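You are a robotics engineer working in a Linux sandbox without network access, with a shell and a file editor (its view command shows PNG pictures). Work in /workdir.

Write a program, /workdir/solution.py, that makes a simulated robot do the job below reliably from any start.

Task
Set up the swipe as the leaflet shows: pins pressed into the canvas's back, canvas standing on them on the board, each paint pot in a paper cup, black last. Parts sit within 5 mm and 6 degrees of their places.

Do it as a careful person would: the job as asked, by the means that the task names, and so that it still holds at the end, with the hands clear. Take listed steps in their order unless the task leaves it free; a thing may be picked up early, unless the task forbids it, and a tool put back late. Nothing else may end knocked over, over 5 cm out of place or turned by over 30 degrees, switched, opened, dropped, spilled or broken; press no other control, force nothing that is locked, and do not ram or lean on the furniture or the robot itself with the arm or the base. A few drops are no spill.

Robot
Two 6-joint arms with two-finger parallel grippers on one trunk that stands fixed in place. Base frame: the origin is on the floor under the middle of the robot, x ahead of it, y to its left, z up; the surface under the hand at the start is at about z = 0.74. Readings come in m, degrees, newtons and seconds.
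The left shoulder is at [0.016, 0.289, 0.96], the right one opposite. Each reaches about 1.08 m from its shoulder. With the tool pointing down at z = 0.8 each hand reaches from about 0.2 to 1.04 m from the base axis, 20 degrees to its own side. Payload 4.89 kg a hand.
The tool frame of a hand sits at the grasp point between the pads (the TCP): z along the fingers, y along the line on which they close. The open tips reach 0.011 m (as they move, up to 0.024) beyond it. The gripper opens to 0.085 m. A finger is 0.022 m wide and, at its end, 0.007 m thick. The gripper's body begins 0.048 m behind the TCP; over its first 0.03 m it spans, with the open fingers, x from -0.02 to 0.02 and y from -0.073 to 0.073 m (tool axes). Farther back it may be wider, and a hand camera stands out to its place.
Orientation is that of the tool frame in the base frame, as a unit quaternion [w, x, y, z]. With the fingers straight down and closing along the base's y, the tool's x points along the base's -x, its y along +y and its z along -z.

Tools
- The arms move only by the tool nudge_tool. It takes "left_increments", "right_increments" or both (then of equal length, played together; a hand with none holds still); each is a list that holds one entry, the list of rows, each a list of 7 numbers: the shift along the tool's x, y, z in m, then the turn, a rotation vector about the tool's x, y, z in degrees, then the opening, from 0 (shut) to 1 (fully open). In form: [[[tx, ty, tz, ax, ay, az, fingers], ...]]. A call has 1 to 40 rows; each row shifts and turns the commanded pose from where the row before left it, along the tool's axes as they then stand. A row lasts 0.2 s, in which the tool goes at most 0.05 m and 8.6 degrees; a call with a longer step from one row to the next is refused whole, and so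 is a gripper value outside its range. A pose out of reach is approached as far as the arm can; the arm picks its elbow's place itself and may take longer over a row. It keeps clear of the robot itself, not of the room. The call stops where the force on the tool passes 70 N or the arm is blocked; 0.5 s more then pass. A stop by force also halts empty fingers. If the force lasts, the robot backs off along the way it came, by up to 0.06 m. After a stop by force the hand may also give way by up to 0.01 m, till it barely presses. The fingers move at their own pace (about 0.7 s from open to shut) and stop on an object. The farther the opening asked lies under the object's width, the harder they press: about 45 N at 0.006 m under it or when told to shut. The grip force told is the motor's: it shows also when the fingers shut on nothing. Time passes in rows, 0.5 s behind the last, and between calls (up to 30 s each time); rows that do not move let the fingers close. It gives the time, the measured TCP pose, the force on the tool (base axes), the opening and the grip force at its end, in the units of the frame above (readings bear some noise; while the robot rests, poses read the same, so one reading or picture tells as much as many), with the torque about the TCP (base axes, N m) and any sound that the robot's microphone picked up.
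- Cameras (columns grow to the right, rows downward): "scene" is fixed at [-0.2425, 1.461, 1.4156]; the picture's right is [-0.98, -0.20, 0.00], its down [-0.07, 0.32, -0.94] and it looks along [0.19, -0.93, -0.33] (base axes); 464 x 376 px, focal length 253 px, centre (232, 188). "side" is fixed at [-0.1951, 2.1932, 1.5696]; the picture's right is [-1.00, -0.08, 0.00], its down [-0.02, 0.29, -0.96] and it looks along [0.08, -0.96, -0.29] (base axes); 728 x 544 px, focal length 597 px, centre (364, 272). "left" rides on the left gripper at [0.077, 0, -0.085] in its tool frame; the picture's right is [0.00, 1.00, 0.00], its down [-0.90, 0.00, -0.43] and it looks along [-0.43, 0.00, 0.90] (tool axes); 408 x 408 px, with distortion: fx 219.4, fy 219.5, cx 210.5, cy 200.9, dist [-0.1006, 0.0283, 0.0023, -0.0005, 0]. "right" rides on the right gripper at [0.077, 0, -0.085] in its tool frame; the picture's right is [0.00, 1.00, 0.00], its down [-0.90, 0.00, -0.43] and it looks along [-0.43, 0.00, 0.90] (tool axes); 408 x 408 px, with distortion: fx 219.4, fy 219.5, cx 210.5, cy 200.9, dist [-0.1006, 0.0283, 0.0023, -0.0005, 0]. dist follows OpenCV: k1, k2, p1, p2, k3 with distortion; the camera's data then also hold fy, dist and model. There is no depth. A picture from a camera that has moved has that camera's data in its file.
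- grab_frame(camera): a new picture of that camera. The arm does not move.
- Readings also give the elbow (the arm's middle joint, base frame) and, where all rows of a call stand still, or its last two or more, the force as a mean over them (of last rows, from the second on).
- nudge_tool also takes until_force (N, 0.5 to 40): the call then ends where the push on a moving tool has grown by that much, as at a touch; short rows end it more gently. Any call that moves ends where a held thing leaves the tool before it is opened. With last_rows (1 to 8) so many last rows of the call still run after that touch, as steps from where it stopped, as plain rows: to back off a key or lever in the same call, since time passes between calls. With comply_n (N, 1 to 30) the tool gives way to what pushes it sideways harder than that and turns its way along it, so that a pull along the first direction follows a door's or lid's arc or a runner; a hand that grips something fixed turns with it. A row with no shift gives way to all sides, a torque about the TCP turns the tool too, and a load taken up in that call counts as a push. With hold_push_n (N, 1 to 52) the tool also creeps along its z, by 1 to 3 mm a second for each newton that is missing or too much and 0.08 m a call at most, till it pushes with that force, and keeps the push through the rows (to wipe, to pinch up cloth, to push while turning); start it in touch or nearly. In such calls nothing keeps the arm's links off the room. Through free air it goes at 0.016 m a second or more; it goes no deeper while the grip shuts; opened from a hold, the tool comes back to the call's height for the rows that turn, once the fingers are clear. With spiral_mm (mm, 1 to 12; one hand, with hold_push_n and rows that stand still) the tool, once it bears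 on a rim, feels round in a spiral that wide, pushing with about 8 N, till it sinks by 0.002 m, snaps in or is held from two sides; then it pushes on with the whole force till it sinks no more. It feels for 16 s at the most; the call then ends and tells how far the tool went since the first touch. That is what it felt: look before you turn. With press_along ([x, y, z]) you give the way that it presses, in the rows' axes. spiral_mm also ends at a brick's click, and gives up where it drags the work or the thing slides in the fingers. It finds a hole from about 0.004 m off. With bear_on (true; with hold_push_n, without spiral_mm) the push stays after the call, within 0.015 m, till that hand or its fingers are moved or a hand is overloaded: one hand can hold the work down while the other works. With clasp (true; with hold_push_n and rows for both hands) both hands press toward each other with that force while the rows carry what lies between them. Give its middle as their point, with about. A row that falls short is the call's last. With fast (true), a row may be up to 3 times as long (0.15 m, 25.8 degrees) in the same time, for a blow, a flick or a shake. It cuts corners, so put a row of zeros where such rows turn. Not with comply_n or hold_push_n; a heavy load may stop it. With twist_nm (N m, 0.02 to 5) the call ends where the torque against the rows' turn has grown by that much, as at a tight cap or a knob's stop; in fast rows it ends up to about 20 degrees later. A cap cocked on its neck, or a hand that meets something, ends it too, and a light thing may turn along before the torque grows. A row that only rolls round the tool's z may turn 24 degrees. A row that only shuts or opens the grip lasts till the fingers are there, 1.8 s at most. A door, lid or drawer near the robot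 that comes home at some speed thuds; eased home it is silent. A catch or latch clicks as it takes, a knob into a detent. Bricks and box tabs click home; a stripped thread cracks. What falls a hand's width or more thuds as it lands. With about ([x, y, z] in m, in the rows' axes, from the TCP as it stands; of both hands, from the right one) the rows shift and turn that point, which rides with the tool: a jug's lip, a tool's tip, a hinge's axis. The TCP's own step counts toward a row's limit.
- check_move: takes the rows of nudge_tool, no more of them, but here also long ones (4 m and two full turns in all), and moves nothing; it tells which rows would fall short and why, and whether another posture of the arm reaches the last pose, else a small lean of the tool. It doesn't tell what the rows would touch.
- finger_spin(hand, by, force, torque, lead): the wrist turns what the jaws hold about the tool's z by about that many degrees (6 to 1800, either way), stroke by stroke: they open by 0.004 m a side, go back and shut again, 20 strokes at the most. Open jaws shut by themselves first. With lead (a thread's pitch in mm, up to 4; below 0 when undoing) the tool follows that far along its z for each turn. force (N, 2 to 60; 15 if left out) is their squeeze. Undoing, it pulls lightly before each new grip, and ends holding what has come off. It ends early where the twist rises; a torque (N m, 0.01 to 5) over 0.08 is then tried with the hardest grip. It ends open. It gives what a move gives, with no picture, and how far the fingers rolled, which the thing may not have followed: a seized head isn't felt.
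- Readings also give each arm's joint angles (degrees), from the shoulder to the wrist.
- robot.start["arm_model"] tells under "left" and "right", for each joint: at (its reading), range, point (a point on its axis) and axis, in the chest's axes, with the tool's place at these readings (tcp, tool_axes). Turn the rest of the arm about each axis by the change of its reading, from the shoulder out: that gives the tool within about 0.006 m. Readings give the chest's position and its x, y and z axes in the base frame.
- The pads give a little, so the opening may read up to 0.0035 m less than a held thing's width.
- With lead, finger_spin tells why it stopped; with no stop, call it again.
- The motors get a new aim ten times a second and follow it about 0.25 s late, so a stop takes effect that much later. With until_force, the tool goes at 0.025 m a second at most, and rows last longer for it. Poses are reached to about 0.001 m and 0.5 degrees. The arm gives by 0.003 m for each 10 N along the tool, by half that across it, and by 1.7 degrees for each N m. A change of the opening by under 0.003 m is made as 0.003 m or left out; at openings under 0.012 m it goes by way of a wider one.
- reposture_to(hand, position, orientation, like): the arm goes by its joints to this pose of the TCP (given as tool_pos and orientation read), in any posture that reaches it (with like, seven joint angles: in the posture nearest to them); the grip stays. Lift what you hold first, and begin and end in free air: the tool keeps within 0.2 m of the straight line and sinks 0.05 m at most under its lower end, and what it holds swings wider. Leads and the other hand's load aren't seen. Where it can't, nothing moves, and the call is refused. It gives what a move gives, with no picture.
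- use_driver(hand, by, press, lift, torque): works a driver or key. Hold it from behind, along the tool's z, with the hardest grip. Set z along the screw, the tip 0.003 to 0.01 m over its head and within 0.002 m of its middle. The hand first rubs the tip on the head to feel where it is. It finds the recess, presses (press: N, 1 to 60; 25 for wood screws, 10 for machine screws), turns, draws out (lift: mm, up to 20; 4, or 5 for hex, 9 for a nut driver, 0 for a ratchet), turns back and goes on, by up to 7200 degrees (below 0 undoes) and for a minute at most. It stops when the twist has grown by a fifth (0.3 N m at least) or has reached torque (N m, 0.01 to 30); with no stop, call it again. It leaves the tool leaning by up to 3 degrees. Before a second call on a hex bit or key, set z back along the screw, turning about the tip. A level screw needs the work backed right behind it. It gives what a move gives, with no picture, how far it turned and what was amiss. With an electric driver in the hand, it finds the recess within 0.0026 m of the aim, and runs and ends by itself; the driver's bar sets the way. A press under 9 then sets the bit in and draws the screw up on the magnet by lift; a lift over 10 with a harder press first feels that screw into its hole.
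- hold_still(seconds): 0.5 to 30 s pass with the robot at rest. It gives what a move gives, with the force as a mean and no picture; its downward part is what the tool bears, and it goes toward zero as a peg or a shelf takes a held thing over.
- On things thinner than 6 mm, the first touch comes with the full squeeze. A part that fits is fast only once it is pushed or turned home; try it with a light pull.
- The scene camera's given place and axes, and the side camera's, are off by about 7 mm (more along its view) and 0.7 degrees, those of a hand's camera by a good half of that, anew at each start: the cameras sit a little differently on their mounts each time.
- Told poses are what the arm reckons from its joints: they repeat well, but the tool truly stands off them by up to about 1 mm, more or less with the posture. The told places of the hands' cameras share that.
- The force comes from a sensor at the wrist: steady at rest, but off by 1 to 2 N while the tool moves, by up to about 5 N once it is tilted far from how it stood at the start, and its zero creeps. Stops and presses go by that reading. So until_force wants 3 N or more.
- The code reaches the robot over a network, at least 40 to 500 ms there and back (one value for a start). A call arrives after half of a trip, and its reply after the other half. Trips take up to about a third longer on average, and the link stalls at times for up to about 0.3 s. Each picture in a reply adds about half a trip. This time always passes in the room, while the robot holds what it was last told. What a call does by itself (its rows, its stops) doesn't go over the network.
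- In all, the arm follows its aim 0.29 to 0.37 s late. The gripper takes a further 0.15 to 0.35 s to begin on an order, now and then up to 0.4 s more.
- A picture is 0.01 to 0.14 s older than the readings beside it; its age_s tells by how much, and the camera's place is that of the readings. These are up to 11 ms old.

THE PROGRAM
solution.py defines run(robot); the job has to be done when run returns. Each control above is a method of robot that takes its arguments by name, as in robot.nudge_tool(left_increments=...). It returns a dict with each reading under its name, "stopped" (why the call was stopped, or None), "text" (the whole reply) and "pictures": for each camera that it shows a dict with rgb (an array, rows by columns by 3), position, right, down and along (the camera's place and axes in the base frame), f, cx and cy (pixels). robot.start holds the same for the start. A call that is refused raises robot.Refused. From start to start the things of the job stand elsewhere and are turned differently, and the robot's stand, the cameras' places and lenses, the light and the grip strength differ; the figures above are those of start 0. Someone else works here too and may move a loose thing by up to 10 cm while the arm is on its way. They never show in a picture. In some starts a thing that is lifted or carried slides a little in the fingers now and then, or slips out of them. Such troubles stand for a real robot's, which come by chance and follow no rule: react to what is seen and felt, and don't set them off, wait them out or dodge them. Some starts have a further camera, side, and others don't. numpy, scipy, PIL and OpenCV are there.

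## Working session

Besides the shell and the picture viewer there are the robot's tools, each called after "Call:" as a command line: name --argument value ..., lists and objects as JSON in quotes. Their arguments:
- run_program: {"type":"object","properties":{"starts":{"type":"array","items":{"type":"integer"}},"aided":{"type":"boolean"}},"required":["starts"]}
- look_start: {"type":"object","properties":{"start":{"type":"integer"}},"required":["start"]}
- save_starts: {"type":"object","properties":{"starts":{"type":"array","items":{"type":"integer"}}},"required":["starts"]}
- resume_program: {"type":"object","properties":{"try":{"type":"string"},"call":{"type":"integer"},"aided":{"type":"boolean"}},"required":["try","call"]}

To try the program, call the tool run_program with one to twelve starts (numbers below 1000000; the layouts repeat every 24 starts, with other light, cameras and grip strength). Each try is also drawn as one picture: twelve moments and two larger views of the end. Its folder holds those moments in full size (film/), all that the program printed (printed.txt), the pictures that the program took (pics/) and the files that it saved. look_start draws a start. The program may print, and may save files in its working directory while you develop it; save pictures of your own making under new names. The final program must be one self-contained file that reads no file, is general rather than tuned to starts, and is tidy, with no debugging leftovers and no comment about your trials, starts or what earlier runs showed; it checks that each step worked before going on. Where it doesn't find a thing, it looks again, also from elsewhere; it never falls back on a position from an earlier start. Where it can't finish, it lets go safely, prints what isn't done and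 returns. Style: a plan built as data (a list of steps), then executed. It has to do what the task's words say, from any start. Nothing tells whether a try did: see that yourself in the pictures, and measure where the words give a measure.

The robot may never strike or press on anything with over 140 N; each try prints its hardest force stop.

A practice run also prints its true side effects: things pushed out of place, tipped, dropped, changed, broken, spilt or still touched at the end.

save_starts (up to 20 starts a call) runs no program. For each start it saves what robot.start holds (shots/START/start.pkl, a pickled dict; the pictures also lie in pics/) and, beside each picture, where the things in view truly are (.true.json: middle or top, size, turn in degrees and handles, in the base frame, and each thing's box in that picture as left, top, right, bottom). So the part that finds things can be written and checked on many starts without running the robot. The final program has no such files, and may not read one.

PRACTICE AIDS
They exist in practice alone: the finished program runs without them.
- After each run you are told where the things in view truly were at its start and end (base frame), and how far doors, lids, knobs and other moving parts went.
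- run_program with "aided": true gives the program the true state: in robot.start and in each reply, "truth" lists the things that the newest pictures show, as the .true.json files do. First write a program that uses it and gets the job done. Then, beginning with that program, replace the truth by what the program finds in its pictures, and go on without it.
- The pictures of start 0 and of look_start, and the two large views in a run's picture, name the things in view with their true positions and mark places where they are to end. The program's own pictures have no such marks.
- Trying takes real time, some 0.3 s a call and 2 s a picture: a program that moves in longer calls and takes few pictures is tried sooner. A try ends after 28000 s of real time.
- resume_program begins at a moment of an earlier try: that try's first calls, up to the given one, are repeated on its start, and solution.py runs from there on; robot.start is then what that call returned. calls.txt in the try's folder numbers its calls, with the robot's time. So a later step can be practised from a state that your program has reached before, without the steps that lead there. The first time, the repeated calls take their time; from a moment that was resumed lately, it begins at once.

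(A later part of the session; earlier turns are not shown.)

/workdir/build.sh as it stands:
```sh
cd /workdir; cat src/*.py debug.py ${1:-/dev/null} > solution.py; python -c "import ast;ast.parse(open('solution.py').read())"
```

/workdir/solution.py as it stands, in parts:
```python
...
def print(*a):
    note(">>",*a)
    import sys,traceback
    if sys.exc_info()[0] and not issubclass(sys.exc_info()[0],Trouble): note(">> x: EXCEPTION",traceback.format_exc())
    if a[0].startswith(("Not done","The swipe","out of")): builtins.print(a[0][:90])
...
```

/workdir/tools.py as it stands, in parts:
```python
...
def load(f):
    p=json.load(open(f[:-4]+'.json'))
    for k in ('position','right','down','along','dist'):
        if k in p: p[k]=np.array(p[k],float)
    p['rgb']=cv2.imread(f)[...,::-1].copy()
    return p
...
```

```bash
cd /workdir && cat src/d_things.py; cat runs/037*/log.txt | cut -c1-220; cat runs/033*/log.txt | cut -c1-200; ls runs/033* runs/037*
```

```text
# ---------------------------------------------------------------- finding things in a picture

BOARD_MARKS = np.vstack([HOLES, WELLS])
BOARD_HEIGHTS = np.array([SPOT_FLOOR] * len(HOLES) + [WELL_EDGE] * len(WELLS))


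def board_points(frame):
    return np.column_stack([placed(frame, BOARD_MARKS), BOARD_HEIGHTS])


def see_board(view, around, reach, filled=()):
    """The board's frame and its spots and wells in view, by their numbers, or None; filled gives the wells that hold cups."""
    spots = find_marks(view, "spot", SPOT_FLOOR, around, reach, 0.4, 8)
    wells = find_marks(view, "well", WELL_EDGE, around, reach, 0.4, 8)
    tops = np.array([[*thing.at, 0] for thing in filled]).reshape(-1, 4)
    for pairs, _ in match_frames(BOARD_MARKS, [spots] * len(HOLES) + [np.vstack([wells, tops])] * len(WELLS), 0.004)[:4]:
        fits = {k: (fit_spot if k < len(HOLES) else fit_well)(view, point) if point[3] else point[:3] for k, point in pairs.items()}
        fits = {k: point for k, point in fits.items() if point is not None}
        if len(fits) >= 5:
            frame = fit_frame(BOARD_MARKS[list(fits)], list(fits.values()))
            if min(fits) < len(HOLES) or abs(wrap(frame[2] + 90)) < 90:
                return frame, fits
    return None


def tune_mount(sightings, frame):
    """The camera mount's error and the board's frame that explain several sightings of the board, and what is left, in pixels."""
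    seen = [(view, list(marks), view.pixels(np.array(list(marks.values())))) for view, marks in sightings]
    likely = np.array([0.005] * 3 + [0.5] * 3)

    def errors(state):
        points = board_points(state[6:])
        misses = [(view.pixels(points[numbers], state[:6]) - pixels).ravel() for view, numbers, pixels in seen]
        return np.concatenate([*misses, 0.2 * state[:6] / likely])

    fit = least_squares(errors, np.concatenate([np.zeros(6), frame]), x_scale=[*likely, 0.005, 0.005, 0.5], loss="soft_l1", f_scale=0.3)
    return fit.x[:6], fit.x[6:], float(np.percentile(np.abs(fit.fun), 85))


HUES = {"green": 170, "teal": 191, "violet": 245, "magenta": 307}
FALLEN_SCORE = {"cup": 0.58, "pot": 0.45}
# How a held thing may have moved: its likely turns about the tool's axes, and a cup's or pot's slides along them.
SWAYS = {"pin": (1, 5, 1), "cup": (0.3, 0.3, 0.3), "pot": (1, 1, 1)}
SLIDES = np.array([[0, 0, 0], [0, 0, 4], [0, 0, 8], [3, 0, 3], [-3, 0, 3]]) / 1000


@dataclass(eq=False)
class Thing:
    """A pin, cup or pot: the middle of its top, and its axis from there to its needle or foot."""
    kind: str
    at: np.ndarray
    axis: np.ndarray
    colour: str = ""
    score: float = 1.0
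    evidence: float = 1.0

    @property
    def upright(self):
        return self.axis[2] < -0.9

    @property
    def lying(self):
        return abs(self.axis[2]) <= 0.9

    @property
    def middle(self):
        return self.at + self.axis * OUTLINES[self.kind][-1, 0] / 2

    def rings(self):
        s, r = OUTLINES[self.kind].T[..., None, None]
        return self.at + (spokes(16) * r + UP * s) @ turn_onto(UP, self.axis).T

    def refit(self, view, spread, slack, squash=np.eye(3)):
        """This thing moved onto a picture's edges; its score is the share of its outline with an edge, its evidence how well they run along it."""
        image, shape = ("red", 1) if self.kind == "pin" else ("tone", 0)
        edges = partial(round_edges, OUTLINES[self.kind])
        at, axes, share = fit_outline(view, edges, self.at, squash @ turn_onto(UP, self.axis), spread, slack, image, shape)
        points, normals = edges(at, axes, view.eye)
        shown = view.shows(points)
        evidence = edge_votes(view, view.runs, points, normals)[0][0] @ shown / max(shown.sum(), 8)
        return Thing(self.kind, at, unit(axes[:, 2]), self.colour, share, float(evidence))


def centred(kind, middle, axis, colour=""):
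    return Thing(kind, middle - axis * OUTLINES[kind][-1, 0] / 2, axis, colour)


def stances(kind):
    """How a thing can rest on a level top: the height of its middle and its axis."""
    (height, slope), length = LYING[kind], OUTLINES[kind][-1, 0]
    return [(length / 2, UP), (length / 2, -UP)] + [(height, axis) for axis in heading(np.arange(0, 360, 15), slope)]


def see_held(view, thing):
    """A thing as the camera of the hand that holds it shows it; it may have slid in the fingers."""
    axes, soft = view.tool_axes, thing.kind == "cup"
    squash = np.eye(3) - 0.04 * soft * np.outer(axes[:, 1], axes[:, 1]) + 0.02 * soft * np.outer(axes[:, 0], axes[:, 0])
    spread = leeway([0.0007, 0.0005, 0.001], SWAYS[thing.kind], axes)
    fits = [replace(thing, at=thing.at + axes @ slide).refit(view, spread, 0.004, squash) for slide in (SLIDES[:1] if thing.kind == "pin" else SLIDES)]
    return max(fits, key=lambda fit: fit.score + fit.evidence - 40 * np.linalg.norm(fit.at - thing.at))


def pin_blue(view):
    red, green, blue = np.moveaxis(view.tone, -1, 0)
    return ((blue - red > 0.65) & (blue - green > 0.35) & (green - red > 0.1)).astype(np.uint8)


def overlap(view, mask, thing):
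    """How well a thing's silhouette and a mask agree around it, from 0 to 1."""
    rings = view.pixels(thing.rings())
    low, high = rings.min((0, 1)), rings.max((0, 1))
    zoom, corner = 48 / (high - low).max(), (low + high) / 2 - 0.75 * (high - low).max()
    drawn = np.zeros((72, 72), np.uint8)
    for pair in zip(rings, rings[1:]):
        hull = cv2.convexHull(np.round((np.vstack(pair) - corner) * zoom * 16).astype(np.int32))
        cv2.fillConvexPoly(drawn, hull, 1, shift=4)
    seen = cv2.warpAffine(mask.astype(np.float32), np.column_stack([np.eye(2), -corner]) * zoom, drawn.shape)
    return float(np.minimum(seen, drawn).sum() / np.maximum(seen, drawn).sum())


def see_pins(view, ground):
    """Each pin in a picture, read in two ways: as a loose one and as one seated in the canvas; ground gives the height under a point."""
    count, labels, stats, centres = cv2.connectedComponentsWithStats(cv2.morphologyEx(pin_blue(view), cv2.MORPH_CLOSE, np.ones((3, 3))))
    readings = []
    for k in range(1, count):
        rough = view.on_plane(centres[k], TABLE + 0.012)
        if view.grain(rough) > 0.004 or not 2e-4 < stats[k, cv2.CC_STAT_AREA] * view.grain(rough) ** 2 < 2.5e-3:
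            continue
        mask, floors = labels == k, {ground(view.on_plane(centres[k], CANVAS_BACK + 0.012) + 0.005 * way) for way in spokes(4)}
        seated = centred("pin", view.on_plane(centres[k], CANVAS_BACK + PIN_BODY / 2), -UP)
        guesses = [centred("pin", view.on_plane(centres[k], z + height), axis)
                   for z in floors | {TABLE} for height, axis in stances("pin") if axis[2] > 0 or z == BLOCK_TOP]
        propped = [centred("pin", view.on_plane(centres[k], TABLE + PROPPED[0]), axis) for axis in heading(np.arange(0, 360, 15), PROPPED[1])]
        propped = [pin for pin in propped if ground(pin.at + pin.axis * PIN_LENGTH) > TABLE == ground(pin.at)]
        guesses, propped = (sorted(pins, key=lambda pin: -overlap(view, mask, pin)) for pins in (guesses, propped))
        opposite = next((pin for pin in guesses if pin.axis @ guesses[0].axis < -0.7), guesses[0])
        fits = [pin.refit(view, leeway([0.004, 0.004, 0], [0, 0, 15]), 0.004) for pin in (seated, *guesses[:2], opposite, *propped[:2])]
        for pin in fits:
            pin.score = (0.4 * pin.score + 0.6 * overlap(view, mask, pin)) * (view.shows(pin.rings()).mean() > 0.8)
        readings.append((max(fits[1:], key=lambda pin: pin.score), fits[0]))
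    return readings


def fit_box(view, half, at, axes, spread, slack):
    return fit_outline(view, lambda *pose: box_edges(half, *pose), at, axes, spread, slack)


def fit_slab(view, half, frame, top, slack):
    """A level box's frame, moved onto the edges that a picture shows, and the share of them that was found."""
    spread = leeway([slack / 2, slack / 2, 0], [0, 0, 300 * slack])
    at, axes, share = fit_box(view, half, at_height(frame, top - half[2]), rot("z", frame[2]), spread, slack)
    return np.array([*at[:2], bearing(axes[:, 0])]), share


def see_hole(view, around, reach):
    """The middle of the canvas's hole near a point, or None."""
    marks = find_marks(view, "hole", CANVAS_BACK, around, reach, 0.25, 1)
    return fit_hole(view, marks[0]) if len(marks) else None


def see_canvas(view, pins, around, reach):
    """The frame of the canvas that lies on its face, from its holes and the pins that may be seated in it, or None."""
    holes = [fit_hole(view, mark) for mark in find_marks(view, "hole", CANVAS_BACK, around, reach, 0.35, 30)]
    corners = np.array([hole for hole in holes if hole is not None] + [pin.at for pin in pins]).reshape(-1, 3)
    for pairs, frame in match_frames(HOLES, [corners] * len(HOLES), 0.002)[:30]:
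        outlined, share = fit_slab(view, CANVAS_BOX, frame, CANVAS_BACK, 0.003)
        if apart(outlined, frame) < 0.003 and share + 0.15 * len(pairs) > 1.0:
            return frame if len(pairs) > 2 else outlined
    return None


def see_slab(view, image, half, top, around, reach, taken=np.zeros((0, 7))):
    """The frame of a level box that stands out in an image, or None."""
    frame, score = find_slab(view, image, half[:2], top, around, reach, taken)
    frame, share = fit_slab(view, half, frame, top, 0.01)
    note("   slab", image, frame, round(score, 2), round(share, 2))
    return frame if score > 0.3 and share > 0.55 else None


def paint_colour(view, paint, white):
    """The name of the colour at some points beside those of a lid's white ring, or None if it is no paint's."""
    paint, white = view.sample("rgb", paint).reshape(-1, 3), np.median(view.sample("rgb", white), 0)
    shade = np.median(paint[np.argsort(paint.min(1))[:len(paint) // 2]], 0) / np.maximum(white, 1)
    hue, strength, value = cv2.cvtColor(shade.astype(np.float32).reshape(1, 1, 3), cv2.COLOR_RGB2HSV).ravel()
    if value < 0.3:
        return "black" if white[0] + 8 < 1.45 * (white[2] + 8) else None
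    name = min(HUES, key=lambda name: abs(wrap(hue - HUES[name])))
    return name if strength > 0.45 and abs(wrap(hue - HUES[name])) < 20 else None


def see_pots(view, z, around, reach):
    """The upright pots whose lids lie in the plane z."""
    pots = []
    for mark in find_marks(view, "lid", z, around, reach, 0.6, 16):
        ring = fit_ring(view, "pale", mark, LID_DISC - 0.001, 1)
        if ring and ring[2] > 0.6 and 0.7 < ring[1] / LID_DISC < 1.08:
            disc, edge, near, far = np.median(view.sample("pale", ring[0] + spokes(24) * np.array([0.007, 0.015, 0.023, 0.0265])[:, None, None]), 1)
            colour = paint_colour(view, ring[0] + spokes(16) * np.array([0.005, 0.01, 0.015])[:, None, None], ring[0] + spokes(24) * 0.025)
            if colour and far - disc > 0.6 * (near - disc) > 0.1 and edge - disc < 0.15 * (near - disc):
                body = Thing("pot", ring[0], -UP).refit(view, leeway([0.001, 0.001, 0], [0, 0, 0]), 0.002)
                pots.append(Thing("pot", ring[0], -UP, colour, mark[3] * ring[2] * min(0.2 + 1.2 * body.evidence, 1)))
    return [pot for pot in pots if pot.score > 0.48]


def see_cups(view, z, around, reach):
    """The upright, empty cups whose rims lie in the plane z."""
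    cups = []
    for mark in find_marks(view, "rim", z, around, reach, 0.15, 20):
        ring = fit_ring(view, "light", mark, CUP_RIM, 0, 0.003)
        if ring and ring[2] > 0.6 and abs(ring[1] - CUP_RIM) < 0.0015:
            inside, rim = (np.median(view.sample("tone", ring[0] + spokes(16) * radius), 0) for radius in (0.012, ring[1]))
            body = Thing("cup", ring[0], -UP).refit(view, leeway([0.001, 0.001, 0], [0, 0, 0]), 0.002)
            if np.ptp(inside - rim) < 0.4 and np.mean(rim - inside) < 1.9:
                cups.append(Thing("cup", ring[0], -UP, score=ring[2] * body.score))
    return [cup for cup in cups if cup.score > 0.39]


def wall_points(view, thing, stations):
    """Points on the side of a thing's wall that faces the camera: a row round it for each station."""
    front = unit(np.cross(thing.axis, np.cross(view.eye - thing.middle, thing.axis)))
    ways = heading(np.linspace(-60, 60, 7))[:, :2] @ [front, np.cross(thing.axis, front)]
    return thing.at + (thing.axis * stations[:, None])[:, None] + ways * np.interp(stations, *OUTLINES[thing.kind].T)[:, None, None]


class Cues:
    """What tells a fallen cup or pot in a picture: the run of its edges, and where it shows white or paint beside the table's colour."""

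    def __init__(self, view, standing):
        tone = cv2.GaussianBlur(view.tone, (0, 0), 1.0)
        shade = np.exp(tone - np.median(tone[view.light > np.percentile(view.light, 45)], 0))
        hue, strength, value = np.moveaxis(cv2.cvtColor(shade, cv2.COLOR_RGB2HSV), -1, 0)
        white, paint = (value > 0.45) & (strength < 0.22), (value < 0.3) | (strength > 0.3) & (abs(hue - 240) < 90)
        covered = np.zeros(white.shape, np.uint8)
        for thing in standing:
            cv2.fillConvexPoly(covered, cv2.convexHull(np.round(view.pixels(thing.rings())).reshape(-1, 2).astype(np.int32)), 1)
        covered = cv2.dilate(covered, np.ones((3, 3))) > 0
        self.view, self.runs = view, np.where(covered, 0, view.runs)
        self.white, self.paint = (np.where(covered, 0.6, mask) for mask in (white, paint))

    def match(self, thing, shifts=np.zeros((1, 2))):
        """How well a thing fits the picture, for some shifts in pixels."""
        view, length = self.view, OUTLINES[thing.kind][-1, 0]
        votes, along = edge_votes(view, self.runs, *round_edges(OUTLINES[thing.kind], thing.at, turn_onto(UP, thing.axis), view.eye), shifts)
        sides = np.round((np.degrees(along) - bearing(view.pixels(thing.middle) - view.pixels(thing.at))) / 90) % 4
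        worst = np.min([votes[:, sides == side].mean(1) for side in np.unique(sides)], 0)
        edges = np.maximum(0.7 * votes.mean(1) + 0.3 * worst, 0)
        top, wall = np.split(wall_points(view, thing, np.array([0.07, 0.25, 0.45, 0.65, 0.9]) * length), [1])
        body = self.paint if thing.kind == "pot" else self.white
        return edges * view.read(body, wall, shifts).mean(1) * np.minimum(0.3 + view.read(self.white, top, shifts).mean(1), 1)

    def settle(self, guess):
        """A guess fitted to the picture and scored; a pot must show a paint, and a cup a wall that is smooth and round."""
        view, fit = self.view, guess.refit(self.view, leeway([0.003, 0.003, 0.002], [5, 5, 8]), 0.005)
        wall = wall_points(view, fit, np.linspace(0.25, 0.85, 8) * OUTLINES[fit.kind][-1, 0])
        fit.score = (0.4 * fit.score + 0.8 * self.match(fit)[0]) * (view.shows(fit.rings()).mean() > 0.9)
        if fit.kind == "pot":
            fit.colour = paint_colour(view, wall, wall_points(view, fit, np.array([0.004]))[0])
            fit.score *= fit.colour is not None
        else:
            tones = view.sample("light", wall)
            across = np.median(tones, 0)
            rough, bow = np.median(np.abs(tones - across).mean(0)), across[2:5].mean() - across[[0, -1]].mean()
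            fit.score *= np.clip(1.4 - 6 * rough, 0, 1) * np.clip(0.6 + 3 * bow, 0, 1)
        return fit


def see_fallen(cues, kind, ground, around, reach, wells):
    """The cups or pots that lie on their side, on the table or on a flat thing, and the cups that stick askew in some wells."""
    view, guesses, steps = cues.view, [], np.arange(-reach, reach + 0.01, 0.05)
    for well, way in itertools.product(wells if kind == "cup" else [], range(0, 360, 15)):
        guess = centred(kind, at_height(well, ASKEW_HEIGHT) - 0.007 * heading(way), heading(way, -45))
        guesses.append(replace(guess, score=cues.match(guess)[0]))
    for tile in at_height(lattice(steps, steps) + around[:2], TABLE + 0.025):
        shifts = lattice(*[np.arange(-1, 1, 2 * view.grain(tile) / 0.028) * 0.028 / view.grain(tile)] * 2)
        if apart(tile, around) < reach + 0.02 and view.shows(tile) and (kind == "cup" or view.read(cues.paint, tile, shifts).mean() > 0.1):
            for z, (height, axis) in itertools.product({ground(tile + 0.025 * way) for way in spokes(4)}, stances(kind)[2:]):
                middle = at_height(tile, z + height)
                scores = cues.match(centred(kind, middle, axis), shifts)
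                middle = view.on_plane(view.pixels(middle) + shifts[scores.argmax()], middle[2])
                if scores.max() > 0.15 and ground(middle) == z:
                    guesses.append(replace(centred(kind, middle, axis), score=scores.max()))
    fits, things = [], []
    for guess in sorted(guesses, key=lambda guess: -guess.score):
        if guess.score > 0.15 and len(fits) < 40 and sum(apart(guess.middle, fit.middle) < 0.025 for fit in fits) < 8:
            fits += [cues.settle(guess), cues.settle(centred(kind, guess.middle, guess.axis * [-1, -1, 1]))]
    for thing in sorted(fits, key=lambda fit: -fit.score):
        if thing.score > FALLEN_SCORE[kind] and all(apart(thing.middle, other.middle) > 0.035 for other in things):
            things.append(thing)
    return things
  . #1 111.7 l [0.8485 0.3531 0.8058] e[0. 0. 0.] F[0.2 2.8 1. ] g0.0204 23.7 
  . #2 119.1 l [0.8487 0.3532 0.8066] e[ 0.2  0.1 -5.5] F[  1.5   4.8 -11.4] g0.0204 23.3 
[-9.4, -10.5, 40.1] [0.7635, 0.3461, 0.7863] [-0.13, -0.03, 0.05]
  look v001 left
[('h pin', [0.846, 0.347, 0.771], -109.0, 0), ('block', [0.798, 0.351, 0.75], -90.0, 0)]
  . #4 126.0 l [0.8486 0.3534 0.8078] e[ 0.1  0.3 -6.2] F[  1.9   5.  -14.4] g0.0204 23.1 
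[-9.0, -10.1, 40.3] [0.7637, 0.3463, 0.7863] [-0.12, -0.06, 0.07]
  look v002 left
[('h pin', [0.846, 0.347, 0.772], -109.0, 0), ('block', [0.798, 0.351, 0.75], -90.0, 0)]
  . #6 132.7 l [0.8488 0.3536 0.8087] e[ 0.3  0.5 -6.2] F[  1.7   4.6 -14.4] g0.0204 23.7 
[-9.1, -10.6, 40.0] [0.7637, 0.3463, 0.7863] [-0.08, -0.07, 0.06]
  look v003 left
[('h pin', [0.846, 0.347, 0.773], -109.0, 0), ('block', [0.798, 0.351, 0.75], -90.0, 0)]
  . #8 139.3 l [0.8484 0.3534 0.8097] e[-0.1  0.3 -6. ] F[  2.    4.6 -13.7] g0.0204 23.3 
[-8.9, -10.3, 39.6] [0.7637, 0.3464, 0.7863] [-0.08, -0.03, 0.04]
  look v004 left
[('h pin', [0.846, 0.347, 0.774], -109.0, 0), ('block', [0.798, 0.351, 0.75], -90.0, 0)]
  . #10 146.3 l [0.8482 0.3536 0.8108] e[-0.3  0.5 -6.1] F[  2.    4.6 -14.6] g0.0204 23.5 
[-8.8, -10.0, 39.8] [0.7638, 0.3466, 0.7863] [-0.11, -0.03, 0.05]
  look v005 left
[('h pin', [0.846, 0.347, 0.775], -109.0, 0), ('block', [0.798, 0.351, 0.75], -90.0, 0)]
  . #12 152.9 l [0.848  0.3534 0.8118] e[-0.5  0.3 -5.9] F[  1.8   4.6 -14. ] g0.0204 23.0 
[-8.7, -9.8, 39.6] [0.7638, 0.3466, 0.7863] [-0.1, -0.04, 0.07]
  look v006 left
[('h pin', [0.846, 0.347, 0.776], -109.0, 0), ('block', [0.798, 0.351, 0.75], -90.0, 0)]
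  . #14 159.8 l [0.8481 0.3535 0.8128] e[-0.4  0.4 -5.9] F[  2.    4.5 -13.9] g0.0204 23.6 
[-8.6, -9.5, 39.8] [0.7638, 0.3467, 0.7863] [-0.06, -0.02, 0.03]
  look v007 left
[('h pin', [0.846, 0.347, 0.777], -109.0, 1), ('block', [0.798, 0.351, 0.75], -90.0, 0)]
  . #16 166.8 l [0.8479 0.3532 0.8138] e[-0.6  0.1 -5.9] F[  1.3   4.8 -14.8] g0.0204 23.4 
[-8.1, -9.5, 40.3] [0.7639, 0.3468, 0.7863] [-0.05, -0.05, 0.06]
  look v008 left
[('h pin', [0.846, 0.347, 0.778], -109.0, 1), ('block', [0.798, 0.351, 0.75], -90.0, 0)]
  . #18 173.6 l [0.8479 0.3526 0.8151] e[-0.6 -0.5 -5.4] F[  0.5   5.  -14.6] g0.0204 23.2 
[-8.2, -9.4, 39.7] [0.7639, 0.3468, 0.7863] [-0.03, 0.03, 0.06]
  look v009 left
[('h pin', [0.846, 0.347, 0.78], -109.0, 2), ('block', [0.798, 0.351, 0.75], -90.0, 0)]
  . #20 180.3 l [0.8485 0.3535 0.8208] e[ 0.   0.4 -0.5] F[-0.6  2.1  0.5] g0.0204 23.6 
[-6.6, -7.9, 38.9] [0.7641, 0.347, 0.7863] [-0.23, -0.05, 0.1]
  look v010 left
[('h pin', [0.846, 0.348, 0.785], -109.0, 1), ('block', [0.798, 0.351, 0.75], -90.0, 0)]
36.45777096249126
  . #1 84.4 l [0.8484 0.3536 0.8463] e[-0.3 -0.2  0.6] F[0.5 1.7 0. ] g0.0381 0.1 
  . #2 86.0 l [0.8487 0.3537 0.8454] e[-0.2 -0.3  0.4] F[-0.5  1.7  0.6] g0.0381 0.1 
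  look v001 left
[('h pin', [0.846, 0.347, 0.77], -107.0, 3), ('block', [0.797, 0.35, 0.75], -90.0, 0)]
11.255911357796354
  . #4 95.3 r [0.7402 0.3238 0.845 ] e[-1.7  0.1 -0.8] F[ 0.3 -0.6  0.4] g0.0 24.7 
  . #5 97.2 r [0.7609 0.3453 0.8   ] e[-2.7 -0.1 -1.4] F[ 0.1 -0.9  0.1] g0.0 23.6 
  . #6 98.9 r [0.7636 0.3463 0.8016] e[-2.8  0.7 -1.2] F[-0.1 -0.8 -0.2] g0.0 24.8 
  . #7 101.0 r [0.7637 0.3462 0.7867] e[-2.7  0.6  3.9] F[ 0.6 -0.5  0.9] g0.0 23.9 stopped in row 7 (right hand): the force on the to
  . #8 103.6 r [0.7633 0.3459 0.7863] e[-0.4 -0.3 -0.4] F[ -9.4 -11.5  39.9] g0.0 20.1 
  look v002 left
[('h pin', [0.846, 0.347, 0.77], -107.0, 0), ('block', [0.797, 0.35, 0.75], -90.0, 0)]
  . #10 108.1 l [0.8485 0.3532 0.8056] e[-0.4 -0.8  0.3] F[0.5 2.2 1. ] g0.0381 0.1 
  . #11 109.9 l [0.8487 0.353  0.8058] e[-0.2 -1.   0.5] F[0.3 2.4 0.9] g0.0204 23.4 
  look v003 left
[('h pin', [0.846, 0.347, 0.77], -109.0, 0), ('block', [0.797, 0.35, 0.75], -90.0, 0)]
  . #13 112.8 l [0.8487 0.3529 0.8059] e[-0.2 -1.1 -2.4] F[ 0.3  4.8 -5.2] g0.0204 23.7 
[-10.2, -11.7, 40.0] [0.7633, 0.346, 0.7863]
  . #14 115.0 l [0.8489 0.3536 0.8058] e[-0.  -0.4 -5.5] F[  1.8   5.1 -13.9] g0.0204 23.7 
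[-9.1, -10.4, 40.4] [0.7638, 0.3464, 0.7863]
  look v004 left
[('h pin', [0.847, 0.347, 0.771], -109.0, 0), ('block', [0.798, 0.351, 0.75], -90.0, 0)]
  . #16 117.6 l [0.8487 0.3539 0.8076] e[-0.2 -0.1 -6.7] F[  2.6   5.1 -18.4] g0.0204 23.5 
[-8.7, -10.3, 40.7] [0.7639, 0.3467, 0.7867]
  . #17 119.8 l [0.8484 0.3542 0.8099] e[-0.5  0.2 -7.4] F[  2.4   5.1 -20.3] g0.0204 23.8 
[-10.1, -10.0, 41.7] [0.7636, 0.3467, 0.7874]
  look v005 left
[('h pin', [0.846, 0.348, 0.774], -109.0, 0), ('block', [0.798, 0.351, 0.752], -90.0, 1)]
  . #19 122.4 l [0.8485 0.354  0.8131] e[-0.4 -0.  -7.2] F[  2.7   6.3 -20. ] g0.0204 23.6 
[-8.4, -8.1, 41.5] [0.764, 0.3471, 0.7888]
  . #20 124.6 l [0.8483 0.3541 0.816 ] e[-0.6  0.1 -7.3] F[  1.6   5.4 -20.8] g0.0204 23.4 
[-9.1, -8.2, 41.5] [0.7635, 0.3471, 0.7897]
  look v006 left
[('h pin', [0.846, 0.348, 0.78], -109.0, 1), ('block', [0.798, 0.352, 0.756], -90.0, 3)]
  . #22 127.3 l [0.848  0.354  0.8187] e[-0.9 -0.  -7.6] F[  1.8   6.2 -22.3] g0.0204 23.0 
[-11.2, -10.1, 41.2] [0.7636, 0.3473, 0.7905]
  . #23 129.8 l [0.8482 0.354  0.8213] e[-0.7 -0.  -8. ] F[  0.5   6.5 -22.1] g0.0204 22.9 
[-8.7, -8.0, 41.6] [0.7634, 0.3475, 0.7916]
  look v007 left
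[('h pin', [0.846, 0.348, 0.786], -109.0, 1), ('block', [0.799, 0.352, 0.758], -90.0, 5)]
  look v008 right
[('h pin', [0.846, 0.348, 0.786], -109.0, 1), ('block', [0.799, 0.352, 0.758], -90.0, 5)]
  . #26 132.4 r [0.765  0.3471 0.7935] e[  1.7   1.2 -12.8] F[ 0.5 -1.7 14.3] g0.0 23.9 
  look v009 left
[('h pin', [0.847, 0.347, 0.79], -109.0, 1), ('block', [0.8, 0.351, 0.761], -91.0, 7)]
runs/033_start47:
calls.txt
film
film.png
log.txt
pics
printed.txt
solution.py
v001.pkl
v002.pkl
v003.pkl
v004.pkl
v005.pkl
v006.pkl
v007.pkl
v008.pkl
v009.pkl

runs/037_start47:
calls.txt
film
film.png
log.txt
pics
printed.txt
solution.py
v001.pkl
v002.pkl
v003.pkl
v004.pkl
v005.pkl
v006.pkl
v007.pkl
v008.pkl
v009.pkl
v010.pkl
```

```bash
cd /workdir && tail -n 45 runs/033_start47/solution.py | cut -c1-240; python - <<'E'
import pickle,glob,json,os
L=pickle.load(open('layouts.pkl','rb'))
print(type(L), list(L)[:3] if hasattr(L,'__iter__') else L)
E
ls shots | head -30; cat shots/23/pics/*scene*.true.json | head -c 3000
```

```text
            hands=[{k:({a:b for a,b in v.items() if a not in('pictures','truth','arm_model')} if k=='reply' else v) for k,v in vars(h).items() if k!='robot'} for h in job.hands])
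    pickle.dump(st,open(f's{_calls[0]:03d}.pkl','wb'))
_init=Job.__init__
def _job_init(self,robot):
    robot=_Counting(robot)
    if RESUME:
        st=pickle.loads(_b64.b64decode(RESUME)); robot.start=st['hands'][0]['reply']
    _init(self,robot)
    note('cwd',_os.getcwd())
    if RESUME:
        _calls[0]=st['calls']; _n[0]=st['n']
        for h,d in zip(self.hands,st['hands']): vars(h).update(d)
        by={h.side:h for h in self.hands}
        vars(self.scene).update(st['scene']); self.scene.loose=[Thing(**t) for t in st['scene']['loose']]
        vars(self).update(st['extra']); self.tuned+=[by[s] for s in st['tuned']]; self.canvas_grip.update({by[s]:g for s,g in st['grip'].items()})
Job.__init__=_job_init
_plan=make_plan
def make_plan(job):
    plan=_plan(job)
    return [s for s in plan if not (SKIP and SKIP(job,s.name))]
_run=run
def run(robot):
    try: _run(robot)
    except _Late: print('out of real time')

_STARTS=[0.5488,0.5822,0.6467,0.5281,0.5869,0.6192,0.5441,0.5509,0.7038,0.5317,0.7072,0.556,0.6152,0.6411,0.6572,0.548,0.6126,0.5714,0.5331,0.5133,0.6522,0.5353,0.5335,0.522]
def which(job):
    x=round(job.left.robot.start['left_tool_pos'][0],4)
    return _STARTS.index(x) if x in _STARTS else -1

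def run(robot):
    robot=_Counting(robot)
    h=Hand(robot,'left'); r=Hand(robot,'right')
    def tr(v): note([ (t['name'][-5:],t['centre'],t['yaw'],t['tilt']) for t in v.truth if ('pin' in t['name']) and apart(t['centre'],[0.83,0.35])<0.06])
    pin=Thing('pin',np.array([0.8461,0.3468,0.7917]),-UP); st=STYLES['pin',False][0]
    axes=facing(-110,35); at=grip_place(pin,st,axes); note(ease('left',at,axes))
    h.opening=st.opening; h.travel(at+UP*0.04,axes,0.83); h.arrive(at+UP*0.04,axes); tr(h.look())
    ax=facing(45,38); p=np.array([0.7978-0.03,0.3496,BLOCK_TOP])-ax@[0.011,0,tip_reach(0)]; note(ease('right',p,ax))
    r.opening=0; r.travel(p+UP*0.02-ax[:,2]*0.05,ax,0.83); r.go(p+UP*0.015); r.arrive(p+UP*0.015,ax,0.001); r.feel(-UP*0.02,4); r.press(40,8,bear_on=True); tr(h.look())
    h.sink_to(at[2]); h.fingers(st.closing); tr(h.look())
    for k in range(8):
        h.shift(UP*0.003,0.001); note(h.reply['right_contact_force'],h.reply['right_tool_pos'])
        if k%2: tr(h.look())
    tr(r.look())
    r.shift(UP*0.02); tr(h.look())
<class 'list'> [({'board': array([  0.751,  -0.14 , -90.   ]), 'block': array([  0.79 ,   0.236, -10.   ]), 'lying': array([0.791, 0.125, 2.   ]), 'standing': None, 'things': [{'kind': 'cup', 'at': array([ 0.671, -0.373,  0.795]), 'axis': array([-0., -0., -1.]), 'colour': '', 'score': 1.0}, {'kind': 'pot', 'at': array([ 0.867, -0.389,  0.816]), 'axis': array([-0., -0., -1.]), 'colour': 'green', 'score': 1.0}, {'kind': 'cup', 'at': array([ 0.668, -0.463,  0.795]), 'axis': array([-0., -0., -1.]), 'colour': '', 'score': 1.0}, {'kind': 'pot', 'at': array([ 1.085, -0.479,  0.816]), 'axis': array([-0., -0., -1.]), 'colour': 'magenta', 'score': 1.0}, {'kind': 'cup', 'at': array([ 0.65 , -0.586,  0.795]), 'axis': array([-0., -0., -1.]), 'colour':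 '', 'score': 1.0}, {'kind': 'pot', 'at': array([ 0.987, -0.301,  0.816]), 'axis': array([-0., -0., -1.]), 'colour': 'teal', 'score': 1.0}, {'kind': 'cup', 'at': array([ 0.774, -0.378,  0.795]), 'axis': array([-0., -0., -1.]), 'colour': '', 'score': 1.0}, {'kind': 'pot', 'at': array([ 0.794, -0.622,  0.816]), 'axis': array([-0., -0., -1.]), 'colour': 'violet', 'score': 1.0}, {'kind': 'cup', 'at': array([ 0.806, -0.474,  0.795]), 'axis': array([-0., -0., -1.]), 'colour': '', 'score': 1.0}, {'kind': 'pot', 'at': array([ 0.914, -0.474,  0.816]), 'axis': array([-0., -0., -1.]), 'colour': 'black', 'score': 1.0}, {'kind': 'pin', 'at': array([0.74983159, 0.31737477, 0.75008257]), 'axis': array([0.87129152, 0.48296477, 0.08715574]), 'colour': '', 'score': 2}, {'kind': 'pin', 'at': array([0.68489148, 0.33195762, 0.75008257]), 'axis': array([-0.9950673 ,  0.04738086,  0.08715574]), 'colour': '', 'score': 1}, {'kind': 'pin', 'at': array([0.93372973, 0.31949301, 0.75008257]), 'axis': array([ 0.78501213, -0.6133187 ,  0.08715574]), 'colour': '', 'score': 2}, {'kind': 'pin', 'at': array([0.97586876, 0.03030855, 0.75008257]), 'axis': array([0.1423291 , 0.9859748 , 0.08715574]), 'colour': '', 'score': 1}]}, [{'kind': 'pin', 'at': array([0.77894978, 0.34752755, 0.75008257]), 'axis': array([-0.45226293, -0.88761598,  0.08715574]), 'colour': '', 'score': 2}, {'kind': 'pin', 'at': array([0.74983159, 0.31737477, 0.75008257]), 'axis': array([0.87129152, 0.48296477, 0.08715574]), 'colour': '', 'score': 2}, {'kind': 'pin', 'at': array([0.68489148, 0.33195762, 0.75008257]), 'axis': array([-0.9950673 ,  0.04738086,  0.08715574]), 'colour': '', 'score': 1}, {'kind': 'pin', 'at': array([0.9728629 , 0.3044712 , 0.75008257]), 'axis': array([-0.99376802,  0.06949103,  0.08715574]), 'colour': '', 'score':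 2}, {'kind': 'pin', 'at': array([0.93372973, 0.31949301, 0.75008257]), 'axis': array([ 0.78501213, -0.6133187 ,  0.08715574]), 'colour': '', 'score': 2}, {'kind': 'pin', 'at': array([0.97586876, 0.03030855, 0.75008257]), 'axis': array([0.1423291 , 0.9859748 , 0.08715574]), 'colour': '', 'score': 1}]), ({'board': array([ 8.01e-01,  1.00e-02, -9.00e+01]), 'block': array([  0.736,   0.278, -65.   ]), 'lying': array([0.912, 0.281, 1.   ]), 'standing': None, 'things': [{'kind': 'cup', 'at': array([ 0.714, -0.229,  0.795]), 'axis': array([-0., -0., -1.]), 'colour': '', 'score': 1.0}, {'kind': 'pot', 'at': array([ 1.036, -0.112,  0.816]), 'axis': array([-0., -0., -1.]), 'colour': 'green', 'score': 1.0}, {'kind': 'cup', 'at': array([ 0.726, -0.312,  0.795]), 'axis': array([-0., -0., -1.]), 'colour': '', 'score': 1.0}, {'kind': 'pot', 'at': array([ 1.031, -0.314,  0.816]), 'axis': array([-0., -0., -1.]), 'colour': 'magenta', 'score': 1.0}, {'kind': 'cup', 'at': array([ 0.798, -0.425,  0.795]), 'axis': array([-0., -0., -1.]), 'colour': '', 'score': 1.0}, {'kind': 'pot', 'at': array([ 0.901, -0.229,  0.816]), 'axis': array([-0., -0., -1.]), 'colour': 'teal', 'score': 1.0}, {'kind': 'cup', 'at': array([ 0.799, -0.224,  0.795]), 'axis': array([-0., -0., -1.]), 'colour': '', 'score': 1.0}, {'kind': 'pot', 'at': array([ 0.917, -0.432,  0.816]), 'axis': array([-0., -0., -1.]), 'colour': 'violet', 'score': 1.0}, {'kind': 'cup', 'at': array([ 0.862, -0.314,  0.795]), 'axis': array([-0., -0., -1.]), 'colour': '', 'score': 1.0}, {'kind': 'pot', 'at': array([ 0.943, -0.315,  0.816]), 'axis': array([-0., -0., -1.]), 'colour': 'black', 'score': 1.0}, {'kind': 'pin', 'at': array([0.6949867 , 0.19508372, 0.75008257]), 'axis': array([6.04703217e-04, 9.96194515e-01, 8.71557427e-02]), 'colour': '',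 'score': 1}, {'kind': 'pin', 'at': array([0.6697158 , 0.39608353, 0.75008257]), 'axis': array([ 0.83109987, -0.54925121,  0.08715574]), 'colour': '', 'score': 1}, {'kind': 'pin', 'at': array([0.91316942, 0.45974457, 0.75008257]), 'axis': array([-0.82588283,  0.55706501,  0.08715574]), 'colour': '', 'score': 2}, {'kind': 'pin', 'at': array([1.04942934, 0.43695277, 0.75008257]), 'axis': array([ 0.5713938 , -0.81603492,  0.08715574]), 'colour': '', 'score': 2}]}, [{'kind': 'pin', 'at': array([0.6949867 , 0.19508372, 0.75008257]), 'axis': array([6.04703217e-04, 9.96194515e-01, 8.71557427e-02]), 'colour': '', 'score': 1}, {'kind': 'pin', 'at': array([0.6697158 , 0.39608353, 0.75008257]), 'axis': array([ 0.83109987, -0.54925121,  0.08715574]), 'colour': '', 'score': 1}, {'kind': 'pin', 'at': array([0.87308372, 0.472     , 0.75008257]), 'axis': array([0.9961947 , 0.        , 0.08715574]), 'colour': '', 'score': 2}, {'kind': 'pin', 'at': array([0.91316942, 0.45974457, 0.75008257]), 'axis': array([-0.82588283,  0.55706501,  0.08715574]), 'colour': '', 'score': 2}, {'kind': 'pin', 'at': array([1.08246061, 0.41114591, 0.75008257]), 'axis': array([-0.93002787,  0.35700425,  0.08715574]), 'colour': '', 'score': 2}, {'kind': 'pin', 'at': array([1.04942934, 0.43695277, 0.75008257]), 'axis': array([ 0.5713938 , -0.81603492,  0.08715574]), 'colour': '', 'score': 2}]), ({'board': array([ 7.45670715e-01, -3.41311901e-02, -9.02246536e+01]), 'block': array([0.797, 0.35 , 0.   ]), 'lying': array([0.802, 0.235, 0.   ]), 'standing': None, 'things': [{'kind': 'cup', 'at': array([ 0.649, -0.286,  0.795]), 'axis': array([-0., -0., -1.]), 'colour': '', 'score': 1.0}, {'kind': 'pot', 'at': array([ 0.971, -0.292,  0.816]), 'axis': array([-0., -0., -1.]), 'colour': 'green', 'score': 1.0}, {'kind': 'cup',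 'at': array([ 0.677, -0.368,  0.795]), 'axis': array([-0., -0., -1.]), 'colour': '', 'score': 1.0}, {'kind': 'pot', 'at': array([ 1.055, -0.337,  0.816]), 'axis': array([-0., -0., -1.]), 'colour': 'magenta', 'score': 1.0}, {'kind': 'cup', 'at': array([ 0.717, -0.503,  0.795]), 'axis': array([-0., -0., -1.]), 'colour': '', 'score': 1.0}, {'kind': 'pot', 'at': array([ 0.855, -0.278,  0.816]), 'axis': array([-0., -0., -1.]), 'colour': 'teal', 'score': 1.0}, {'kind': 'cup', 'at': array([ 0.645, -0.182,  0.795]), 'axis': array([-0., -0., -1.]), 'colour': '', 'score': 1.0}, {'kind': 'pot', 'at': array([ 0.901, -0.565,  0.816]), 'axis': array([-0., -0., -1.]), 'colour': 'violet', 'score': 1.0}, {'kind': 'cup', 'at': array([ 0.772, -0.328,  0.795]), 'axis': array([-0., -0., -1.]), 'colour': '', 'score': 1.0}, {'kind': 'pot', 'at': array([ 0.86 , -0.425,  0.816]), 'axis': array([-0., -0., -1.]), 'colour': 'black', 'score': 1.0}, {'kind': 'pin', 'at': array([0.75569453, 0.41580084, 0.75008257]), 'axis': array([-0.75884216,  0.64541649,  0.08715574]), 'colour': '', 'score': 1}, {'kind': 'pin', 'at': array([0.60550839, 0.33070649, 0.75008257]), 'axis': array([0.97689127, 0.19515972, 0.08715574]), 'colour': '', 'score': 1}, {'kind': 'pin', 'at': array([0.97172973, 0.44849301, 0.75008257]), 'axis': array([ 0.78501213, -0.6133187 ,  0.08715574]), 'colour': '', 'score': 2}, {'kind': 'pin', 'at': array([1.06172502, 0.37285694, 0.75008257]), 'axis': array([ 0.42159014, -0.9025883 ,  0.08715574]), 'colour': '', 'score': 1}]}, [{'kind': 'pin', 'at': array([0.75569453, 0.41580084, 0.75008257]), 'axis': array([-0.75884216,  0.64541649,  0.08715574]), 'colour': '', 'score': 1}, {'kind': 'pin', 'at': array([0.60550839, 0.33070649, 0.75008257]), 'axis': array([0.97689127, 0.19515972, 0.08715574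]), 'colour': '', 'score': 1}, {'kind': 'pin', 'at': array([1.0108629 , 0.4334712 , 0.75008257]), 'axis': array([-0.99376802,  0.06949103,  0.08715574]), 'colour': '', 'score': 2}, {'kind': 'pin', 'at': array([0.97172973, 0.44849301, 0.75008257]), 'axis': array([ 0.78501213, -0.6133187 ,  0.08715574]), 'colour': '', 'score': 2}, {'kind': 'pin', 'at': array([1.06172502, 0.37285694, 0.75008257]), 'axis': array([ 0.42159014, -0.9025883 ,  0.08715574]), 'colour': '', 'score': 1}])]
0
1
10
11
12
13
14
15
16
17
18
19
2
20
21
22
23
3
4
5
6
7
8
9
{"time_s": 0.0, "things": [{"name": "narrow canvas", "centre": [0.794, 0.219, 0.751], "size": [0.305, 0.102, 0.022], "yaw": 3.0, "tilt": 0, "foot_top_z": [0.74, 0.762], "box": [87, 216, 150, 230]}, {"name": "small paper cup", "centre": [0.649, -0.271, 0.768], "size": [0.054, 0.054, 0.055], "yaw": -96.0, "tilt": 0, "foot_top_z": [0.74, 0.795], "box": [168, 182, 175, 191]}, {"name": "green paint pot", "centre": [0.952, -0.289, 0.778], "size": [0.058, 0.058, 0.076], "yaw": -80.0, "tilt": 0, "foot_top_z": [0.74, 0.816], "box": [127, 177, 136, 189]}, {"name": "small paper cup", "centre": [0.673, -0.365, 0.768], "size": [0.054, 0.054, 0.055], "yaw": 17.0, "tilt": 0, "foot_top_z": [0.74, 0.795], "box": [169, 177, 176, 185]}, {"name": "magenta paint pot", "centre": [0.957, -0.455, 0.778], "size": [0.058, 0.058, 0.076], "yaw": -92.0, "tilt": 0, "foot_top_z": [0.74, 0.816], "box": [136, 170, 144, 179]}, {"name": "small paper cup", "centre": [0.709, -0.475, 0.768], "size": [0.054, 0.054, 0.055], "yaw": 8.0, "tilt": 0, "foot_top_z": [0.74, 0.795]}, {"name": "teal paint pot", "centre": [0.865, -0.267, 0.778], "size": [0.058, 0.058, 0.076], "yaw": 4.0, "tilt": 0, "foot_top_z": [0.74, 0.816], "box": [137, 178, 146, 190]}, {"name": "small paper cup", "centre":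 [0.73, -0.28, 0.768], "size": [0.054, 0.054, 0.055], "yaw": -89.0, "tilt": 0, "foot_top_z": [0.74, 0.795], "box": [157, 181, 165, 190]}, {"name": "violet paint pot", "centre": [0.819, -0.498, 0.778], "size": [0.058, 0.058, 0.076], "yaw": -6.0, "tilt": 0, "foot_top_z": [0.74, 0.816], "box": [156, 168, 163, 177]}, {"name": "small paper cup", "centre": [0.766, -0.375, 0.768], "size": [0.054, 0.054, 0.055], "yaw": 15.0, "tilt": 0, "foot_top_z": [0.74, 0.795], "box": [157, 176, 164, 181]}, {"name": "black paint pot", "centre": [0.864, -0.402, 0.778], "size": [0.058, 0.058, 0.076], "yaw": -6.0, "tilt": 0, "foot_top_z": [0.74, 0.816], "box": [145, 172, 153, 183]}, {"name": "blue push pin", "centre": [0.846, 0.347, 0.77], "size": [0.026, 0.026, 0.044], "yaw": -107.0, "tilt": 3, "foot_top_z": [0.748, 0.793], "box": [93, 227, 100, 235]}, {"name": "blue push pin", "centre": [0.662, 0.381, 0.752], "size": [0.026, 0.026, 0.044], "yaw": 89.0, "tilt": 95, "foot_top_z": [0.734, 0.769]}, {"name": "blue push pin", "centre": [0.968, 0.334, 0.752], "size": [0.026, 0.026, 0.044], "yaw": 116.0, "tilt": 95, "foot_top_z": [0.734, 0.769], "box": [72, 230, 82, 235]}, {"name": "blue push pin", "centre": [0.888, 0.389, 0.752], "size": [0.026, 0.026, 0.044], "yaw": 114.0, "tilt": 95, "foot_top_z": [0.732, 0.771], "box": [79, 236, 89, 243]}]}
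```

```bash
cd /workdir && python - <<'E'
import json,glob,numpy as np
for s in range(24):
    ts={}
    for f in glob.glob(f'shots/{s}/pics/*.true.json'):
        for t in json.load(open(f))['things']:
            ts[(t['name'],tuple(t['centre']))]=t
    pins=[t for t in ts.values() if 'push pin' in t['name'] and 'block' not in t['name']]
    blk=[t for t in ts.values() if 'block' in t['name']]
    up=[t for t in pins if t['tilt']<60 or t['tilt']>130]
    print(s,len(pins),[ (b['centre'],b['yaw']) for b in blk],[(t['centre'],t['tilt']) for t in up])
E
ls runs | tail -40 | tr '\n' ' '; cat tools.py | head -60; cat dev.py; cat resume.sh
```

```text
0 4 [] []
1 4 [] []
2 4 [([0.797, 0.35, 0.75], -90.0)] []
3 4 [([0.787, 0.365, 0.75], -84.0)] []
4 4 [([0.797, 0.35, 0.75], -90.0)] []
5 4 [([0.797, 0.35, 0.75], -90.0)] []
6 3 [([0.847, 0.3, 0.75], -90.0)] []
7 4 [([0.748, 0.285, 0.75], -60.0)] []
8 4 [([0.797, 0.45, 0.75], -90.0)] []
9 4 [] []
10 4 [([0.839, 0.35, 0.75], -82.0)] []
11 4 [([0.847, 0.25, 0.75], -90.0)] []
12 4 [([0.797, 0.35, 0.75], -90.0)] []
13 4 [([0.847, 0.25, 0.75], -90.0)] []
14 4 [([0.785, 0.455, 0.75], -89.0)] []
15 4 [] []
16 4 [([0.847, 0.4, 0.75], -90.0)] []
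17 3 [([0.797, 0.45, 0.75], -90.0)] []
18 4 [] []
19 3 [] [([0.926, 0.386, 0.77], 0)]
20 4 [([0.855, 0.387, 0.75], -90.0)] [([0.814, 0.361, 0.77], 1)]
21 4 [] []
22 3 [([0.812, 0.389, 0.75], -67.0)] []
23 4 [] [([0.846, 0.347, 0.77], 3)]
023_start21 024_start11 024_start21 025_start16 025_start17 025_start18 025_start20 025_start21 025_start27 025_start28 025_start29 025_start30 025_start31 026_start32 026_start33 026_start34 026_start35 026_start36 026_start37 026_start38 026_start39 026_start43 026_start44 026_start46 026_start47 027_start3 027_start39 027_start43 027_start46 027_start47 028_start47 029_start47 030_start47 031_start47 032_start47 033_start47 034_start47 035_start47 036_start47 037_start47 import cv2,numpy as np,pickle,json,glob
def up(path,out,s=3,box=None):
    im=cv2.imread(path)
    if box: im=im[box[1]:box[3],box[0]:box[2]]
    cv2.imwrite(out,cv2.resize(im,None,fx=s,fy=s,interpolation=cv2.INTER_CUBIC))
def truth(n):
    d={}
    out=[]
    for f in glob.glob(f'shots/{n}/pics/*.true.json'):
        for t in json.load(open(f))['things']:
            k=(t['name'],tuple(t['centre']))
            if k not in d: d[k]=1; out.append(t)
    return out
def sheet(fs,out='pics/a.png',cols=3,s=1.2,box=None,flip=False):
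    ims=[]
    for f in fs:
        im=cv2.imread(f) if isinstance(f,str) else f
        if box: im=im[box[1]:box[3],box[0]:box[2]]
        if flip: im=im[::-1,::-1]
        im=cv2.resize(im,None,fx=s,fy=s,interpolation=cv2.INTER_CUBIC)
        if isinstance(f,str): cv2.putText(im,f.split('/')[-1][:-4],(3,14),0,0.5,(0,0,255),1)
        ims.append(im)
    while len(ims)%cols: ims.append(ims[0]*0)
    cv2.imwrite(out,np.vstack([np.hstack(ims[i:i+cols]) for i in range(0,len(ims),cols)]))
def load(f):
    p=json.load(open(f[:-4]+'.json'))
    for k in ('position','right','down','along','dist'):
        if k in p: p[k]=np.array(p[k],float)
    p['rgb']=cv2.imread(f)[...,::-1].copy()
    return p
def pics(run,cam='*'):
    d=glob.glob(f'runs/{run:03d}_*')[0]
    return [f for f in sorted(glob.glob(f'{d}/pics/*_{cam}.png')) if '/000_' not in f]
from lib import *
def ortho(p,c,half,res,z=None,ex=(1,0,0),ey=(0,1,0),grid=0.01):
    c=np.array(c,float); n=int(half/res)
    a=np.arange(-n,n+1)*res
    X=c+a[:,None,None]*np.array(ex)+a[None,:,None]*np.array(ey)
    uv=project(p,X).astype(np.float32)
    im=cv2.remap(p['rgb'][...,::-1].copy(),uv[...,0],uv[...,1],cv2.INTER_CUBIC)
    if grid:
        ov=im.copy()
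        for k in range(-int(half/grid),int(half/grid)+1):
            i=int(round(n+k*grid/res)); col=(0,0,255) if k==0 else (0,160,0)
            cv2.line(ov,(i,0),(i,2*n),col,1);cv2.line(ov,(0,i),(2*n,i),col,1)
        im=cv2.addWeighted(im,0.6,ov,0.4,0)
    return im
import glob,json,pickle,time,os
exec(''.join(open(f).read() for f in sorted(glob.glob('/workdir/src/*.py'))))
from tools import sheet,load,pics,truth
np.set_printoptions(precision=4,suppress=True,linewidth=200)
def trace(h): pass
def rundir(run): return glob.glob(f"/workdir/runs/{run:03d}_*" if isinstance(run,int) else f"/workdir/runs/{run}")[0]
def VP(run,n,mount=None):
    f=glob.glob(f'{rundir(run)}/**/v{n:03d}.pkl',recursive=True)[0]
    d=pickle.load(open(f,'rb')); v=View(d['picture'],d['mount'] if mount is None else mount,d['gap'],d['at'],d['axes']); v.side=d['side']; v.truth=d['truth']; v.number=n; return v
def bgr(v): return np.ascontiguousarray(v.rgb[...,::-1]).astype(np.uint8)
def show(run,ns,cols=3,s=1.2,**k):
    ims=[]
    for n in ns:
        im=bgr(VP(run,n)); cv2.putText(im,f'{run}/{n}',(3,14),0,0.45,(0,0,255),1); ims.append(im)
    sheet(ims,cols=cols,s=s,**k)
def note(*a): pass
def draw(v,things,im=None,s=3,col=(0,255,0)):
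    if im is None: im=cv2.resize(bgr(v),None,fx=s,fy=s,interpolation=cv2.INTER_CUBIC)
    for t in things:
        pts=round_edges(OUTLINES[t.kind],t.at,turn_onto(UP,t.axis),v.eye)[0] if isinstance(t,Thing) else np.asarray(t)
        for p in (v.pixels(pts)+0.5)*s-0.5: cv2.circle(im,(int(round(p[0])),int(round(p[1]))),1,col,-1)
    return im
def crop(v,t,half=0.035,size=160,things=None):
    c=v.pixels(t.middle if isinstance(t,Thing) else t); r=half/v.grain(t.middle if isinstance(t,Thing) else t); z=size/2/r
    M=np.array([[z,0,size/2-z*c[0]],[0,z,size/2-z*c[1]]]); im=cv2.warpAffine(bgr(v),M,(size,size),flags=cv2.INTER_CUBIC)
    for x in (things if things is not None else [t]):
        pts=round_edges(OUTLINES[x.kind],x.at,turn_onto(UP,x.axis),v.eye)[0] if isinstance(x,Thing) else np.asarray(x).reshape(-1,3)
        for p in v.pixels(pts)@M[:,:2].T+M[:,2]: cv2.circle(im,(int(round(p[0])),int(round(p[1]))),1,(0,0,255),-1)
    return im
def VS(n,side):
    st=pickle.load(open(f'/workdir/shots/{n}/start.pkl','rb')); w,x,y,z=st[side+'_orientation']
    return View(st['pictures'][side],np.zeros(6),0.085,np.array(st[side+'_tool_pos']),Rotation.from_quat([x,y,z,w]).as_matrix())
# usage: sh resume.sh runs/NNN_startK CALL [extra]
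cd /workdir; f=$(printf "%s/s%03d.pkl" $1 $2); (echo "RESUME='$(base64 -w0 $f)'"; cat ${3:-/dev/null}) > /tmp/res.py; sh build.sh /tmp/res.py
```

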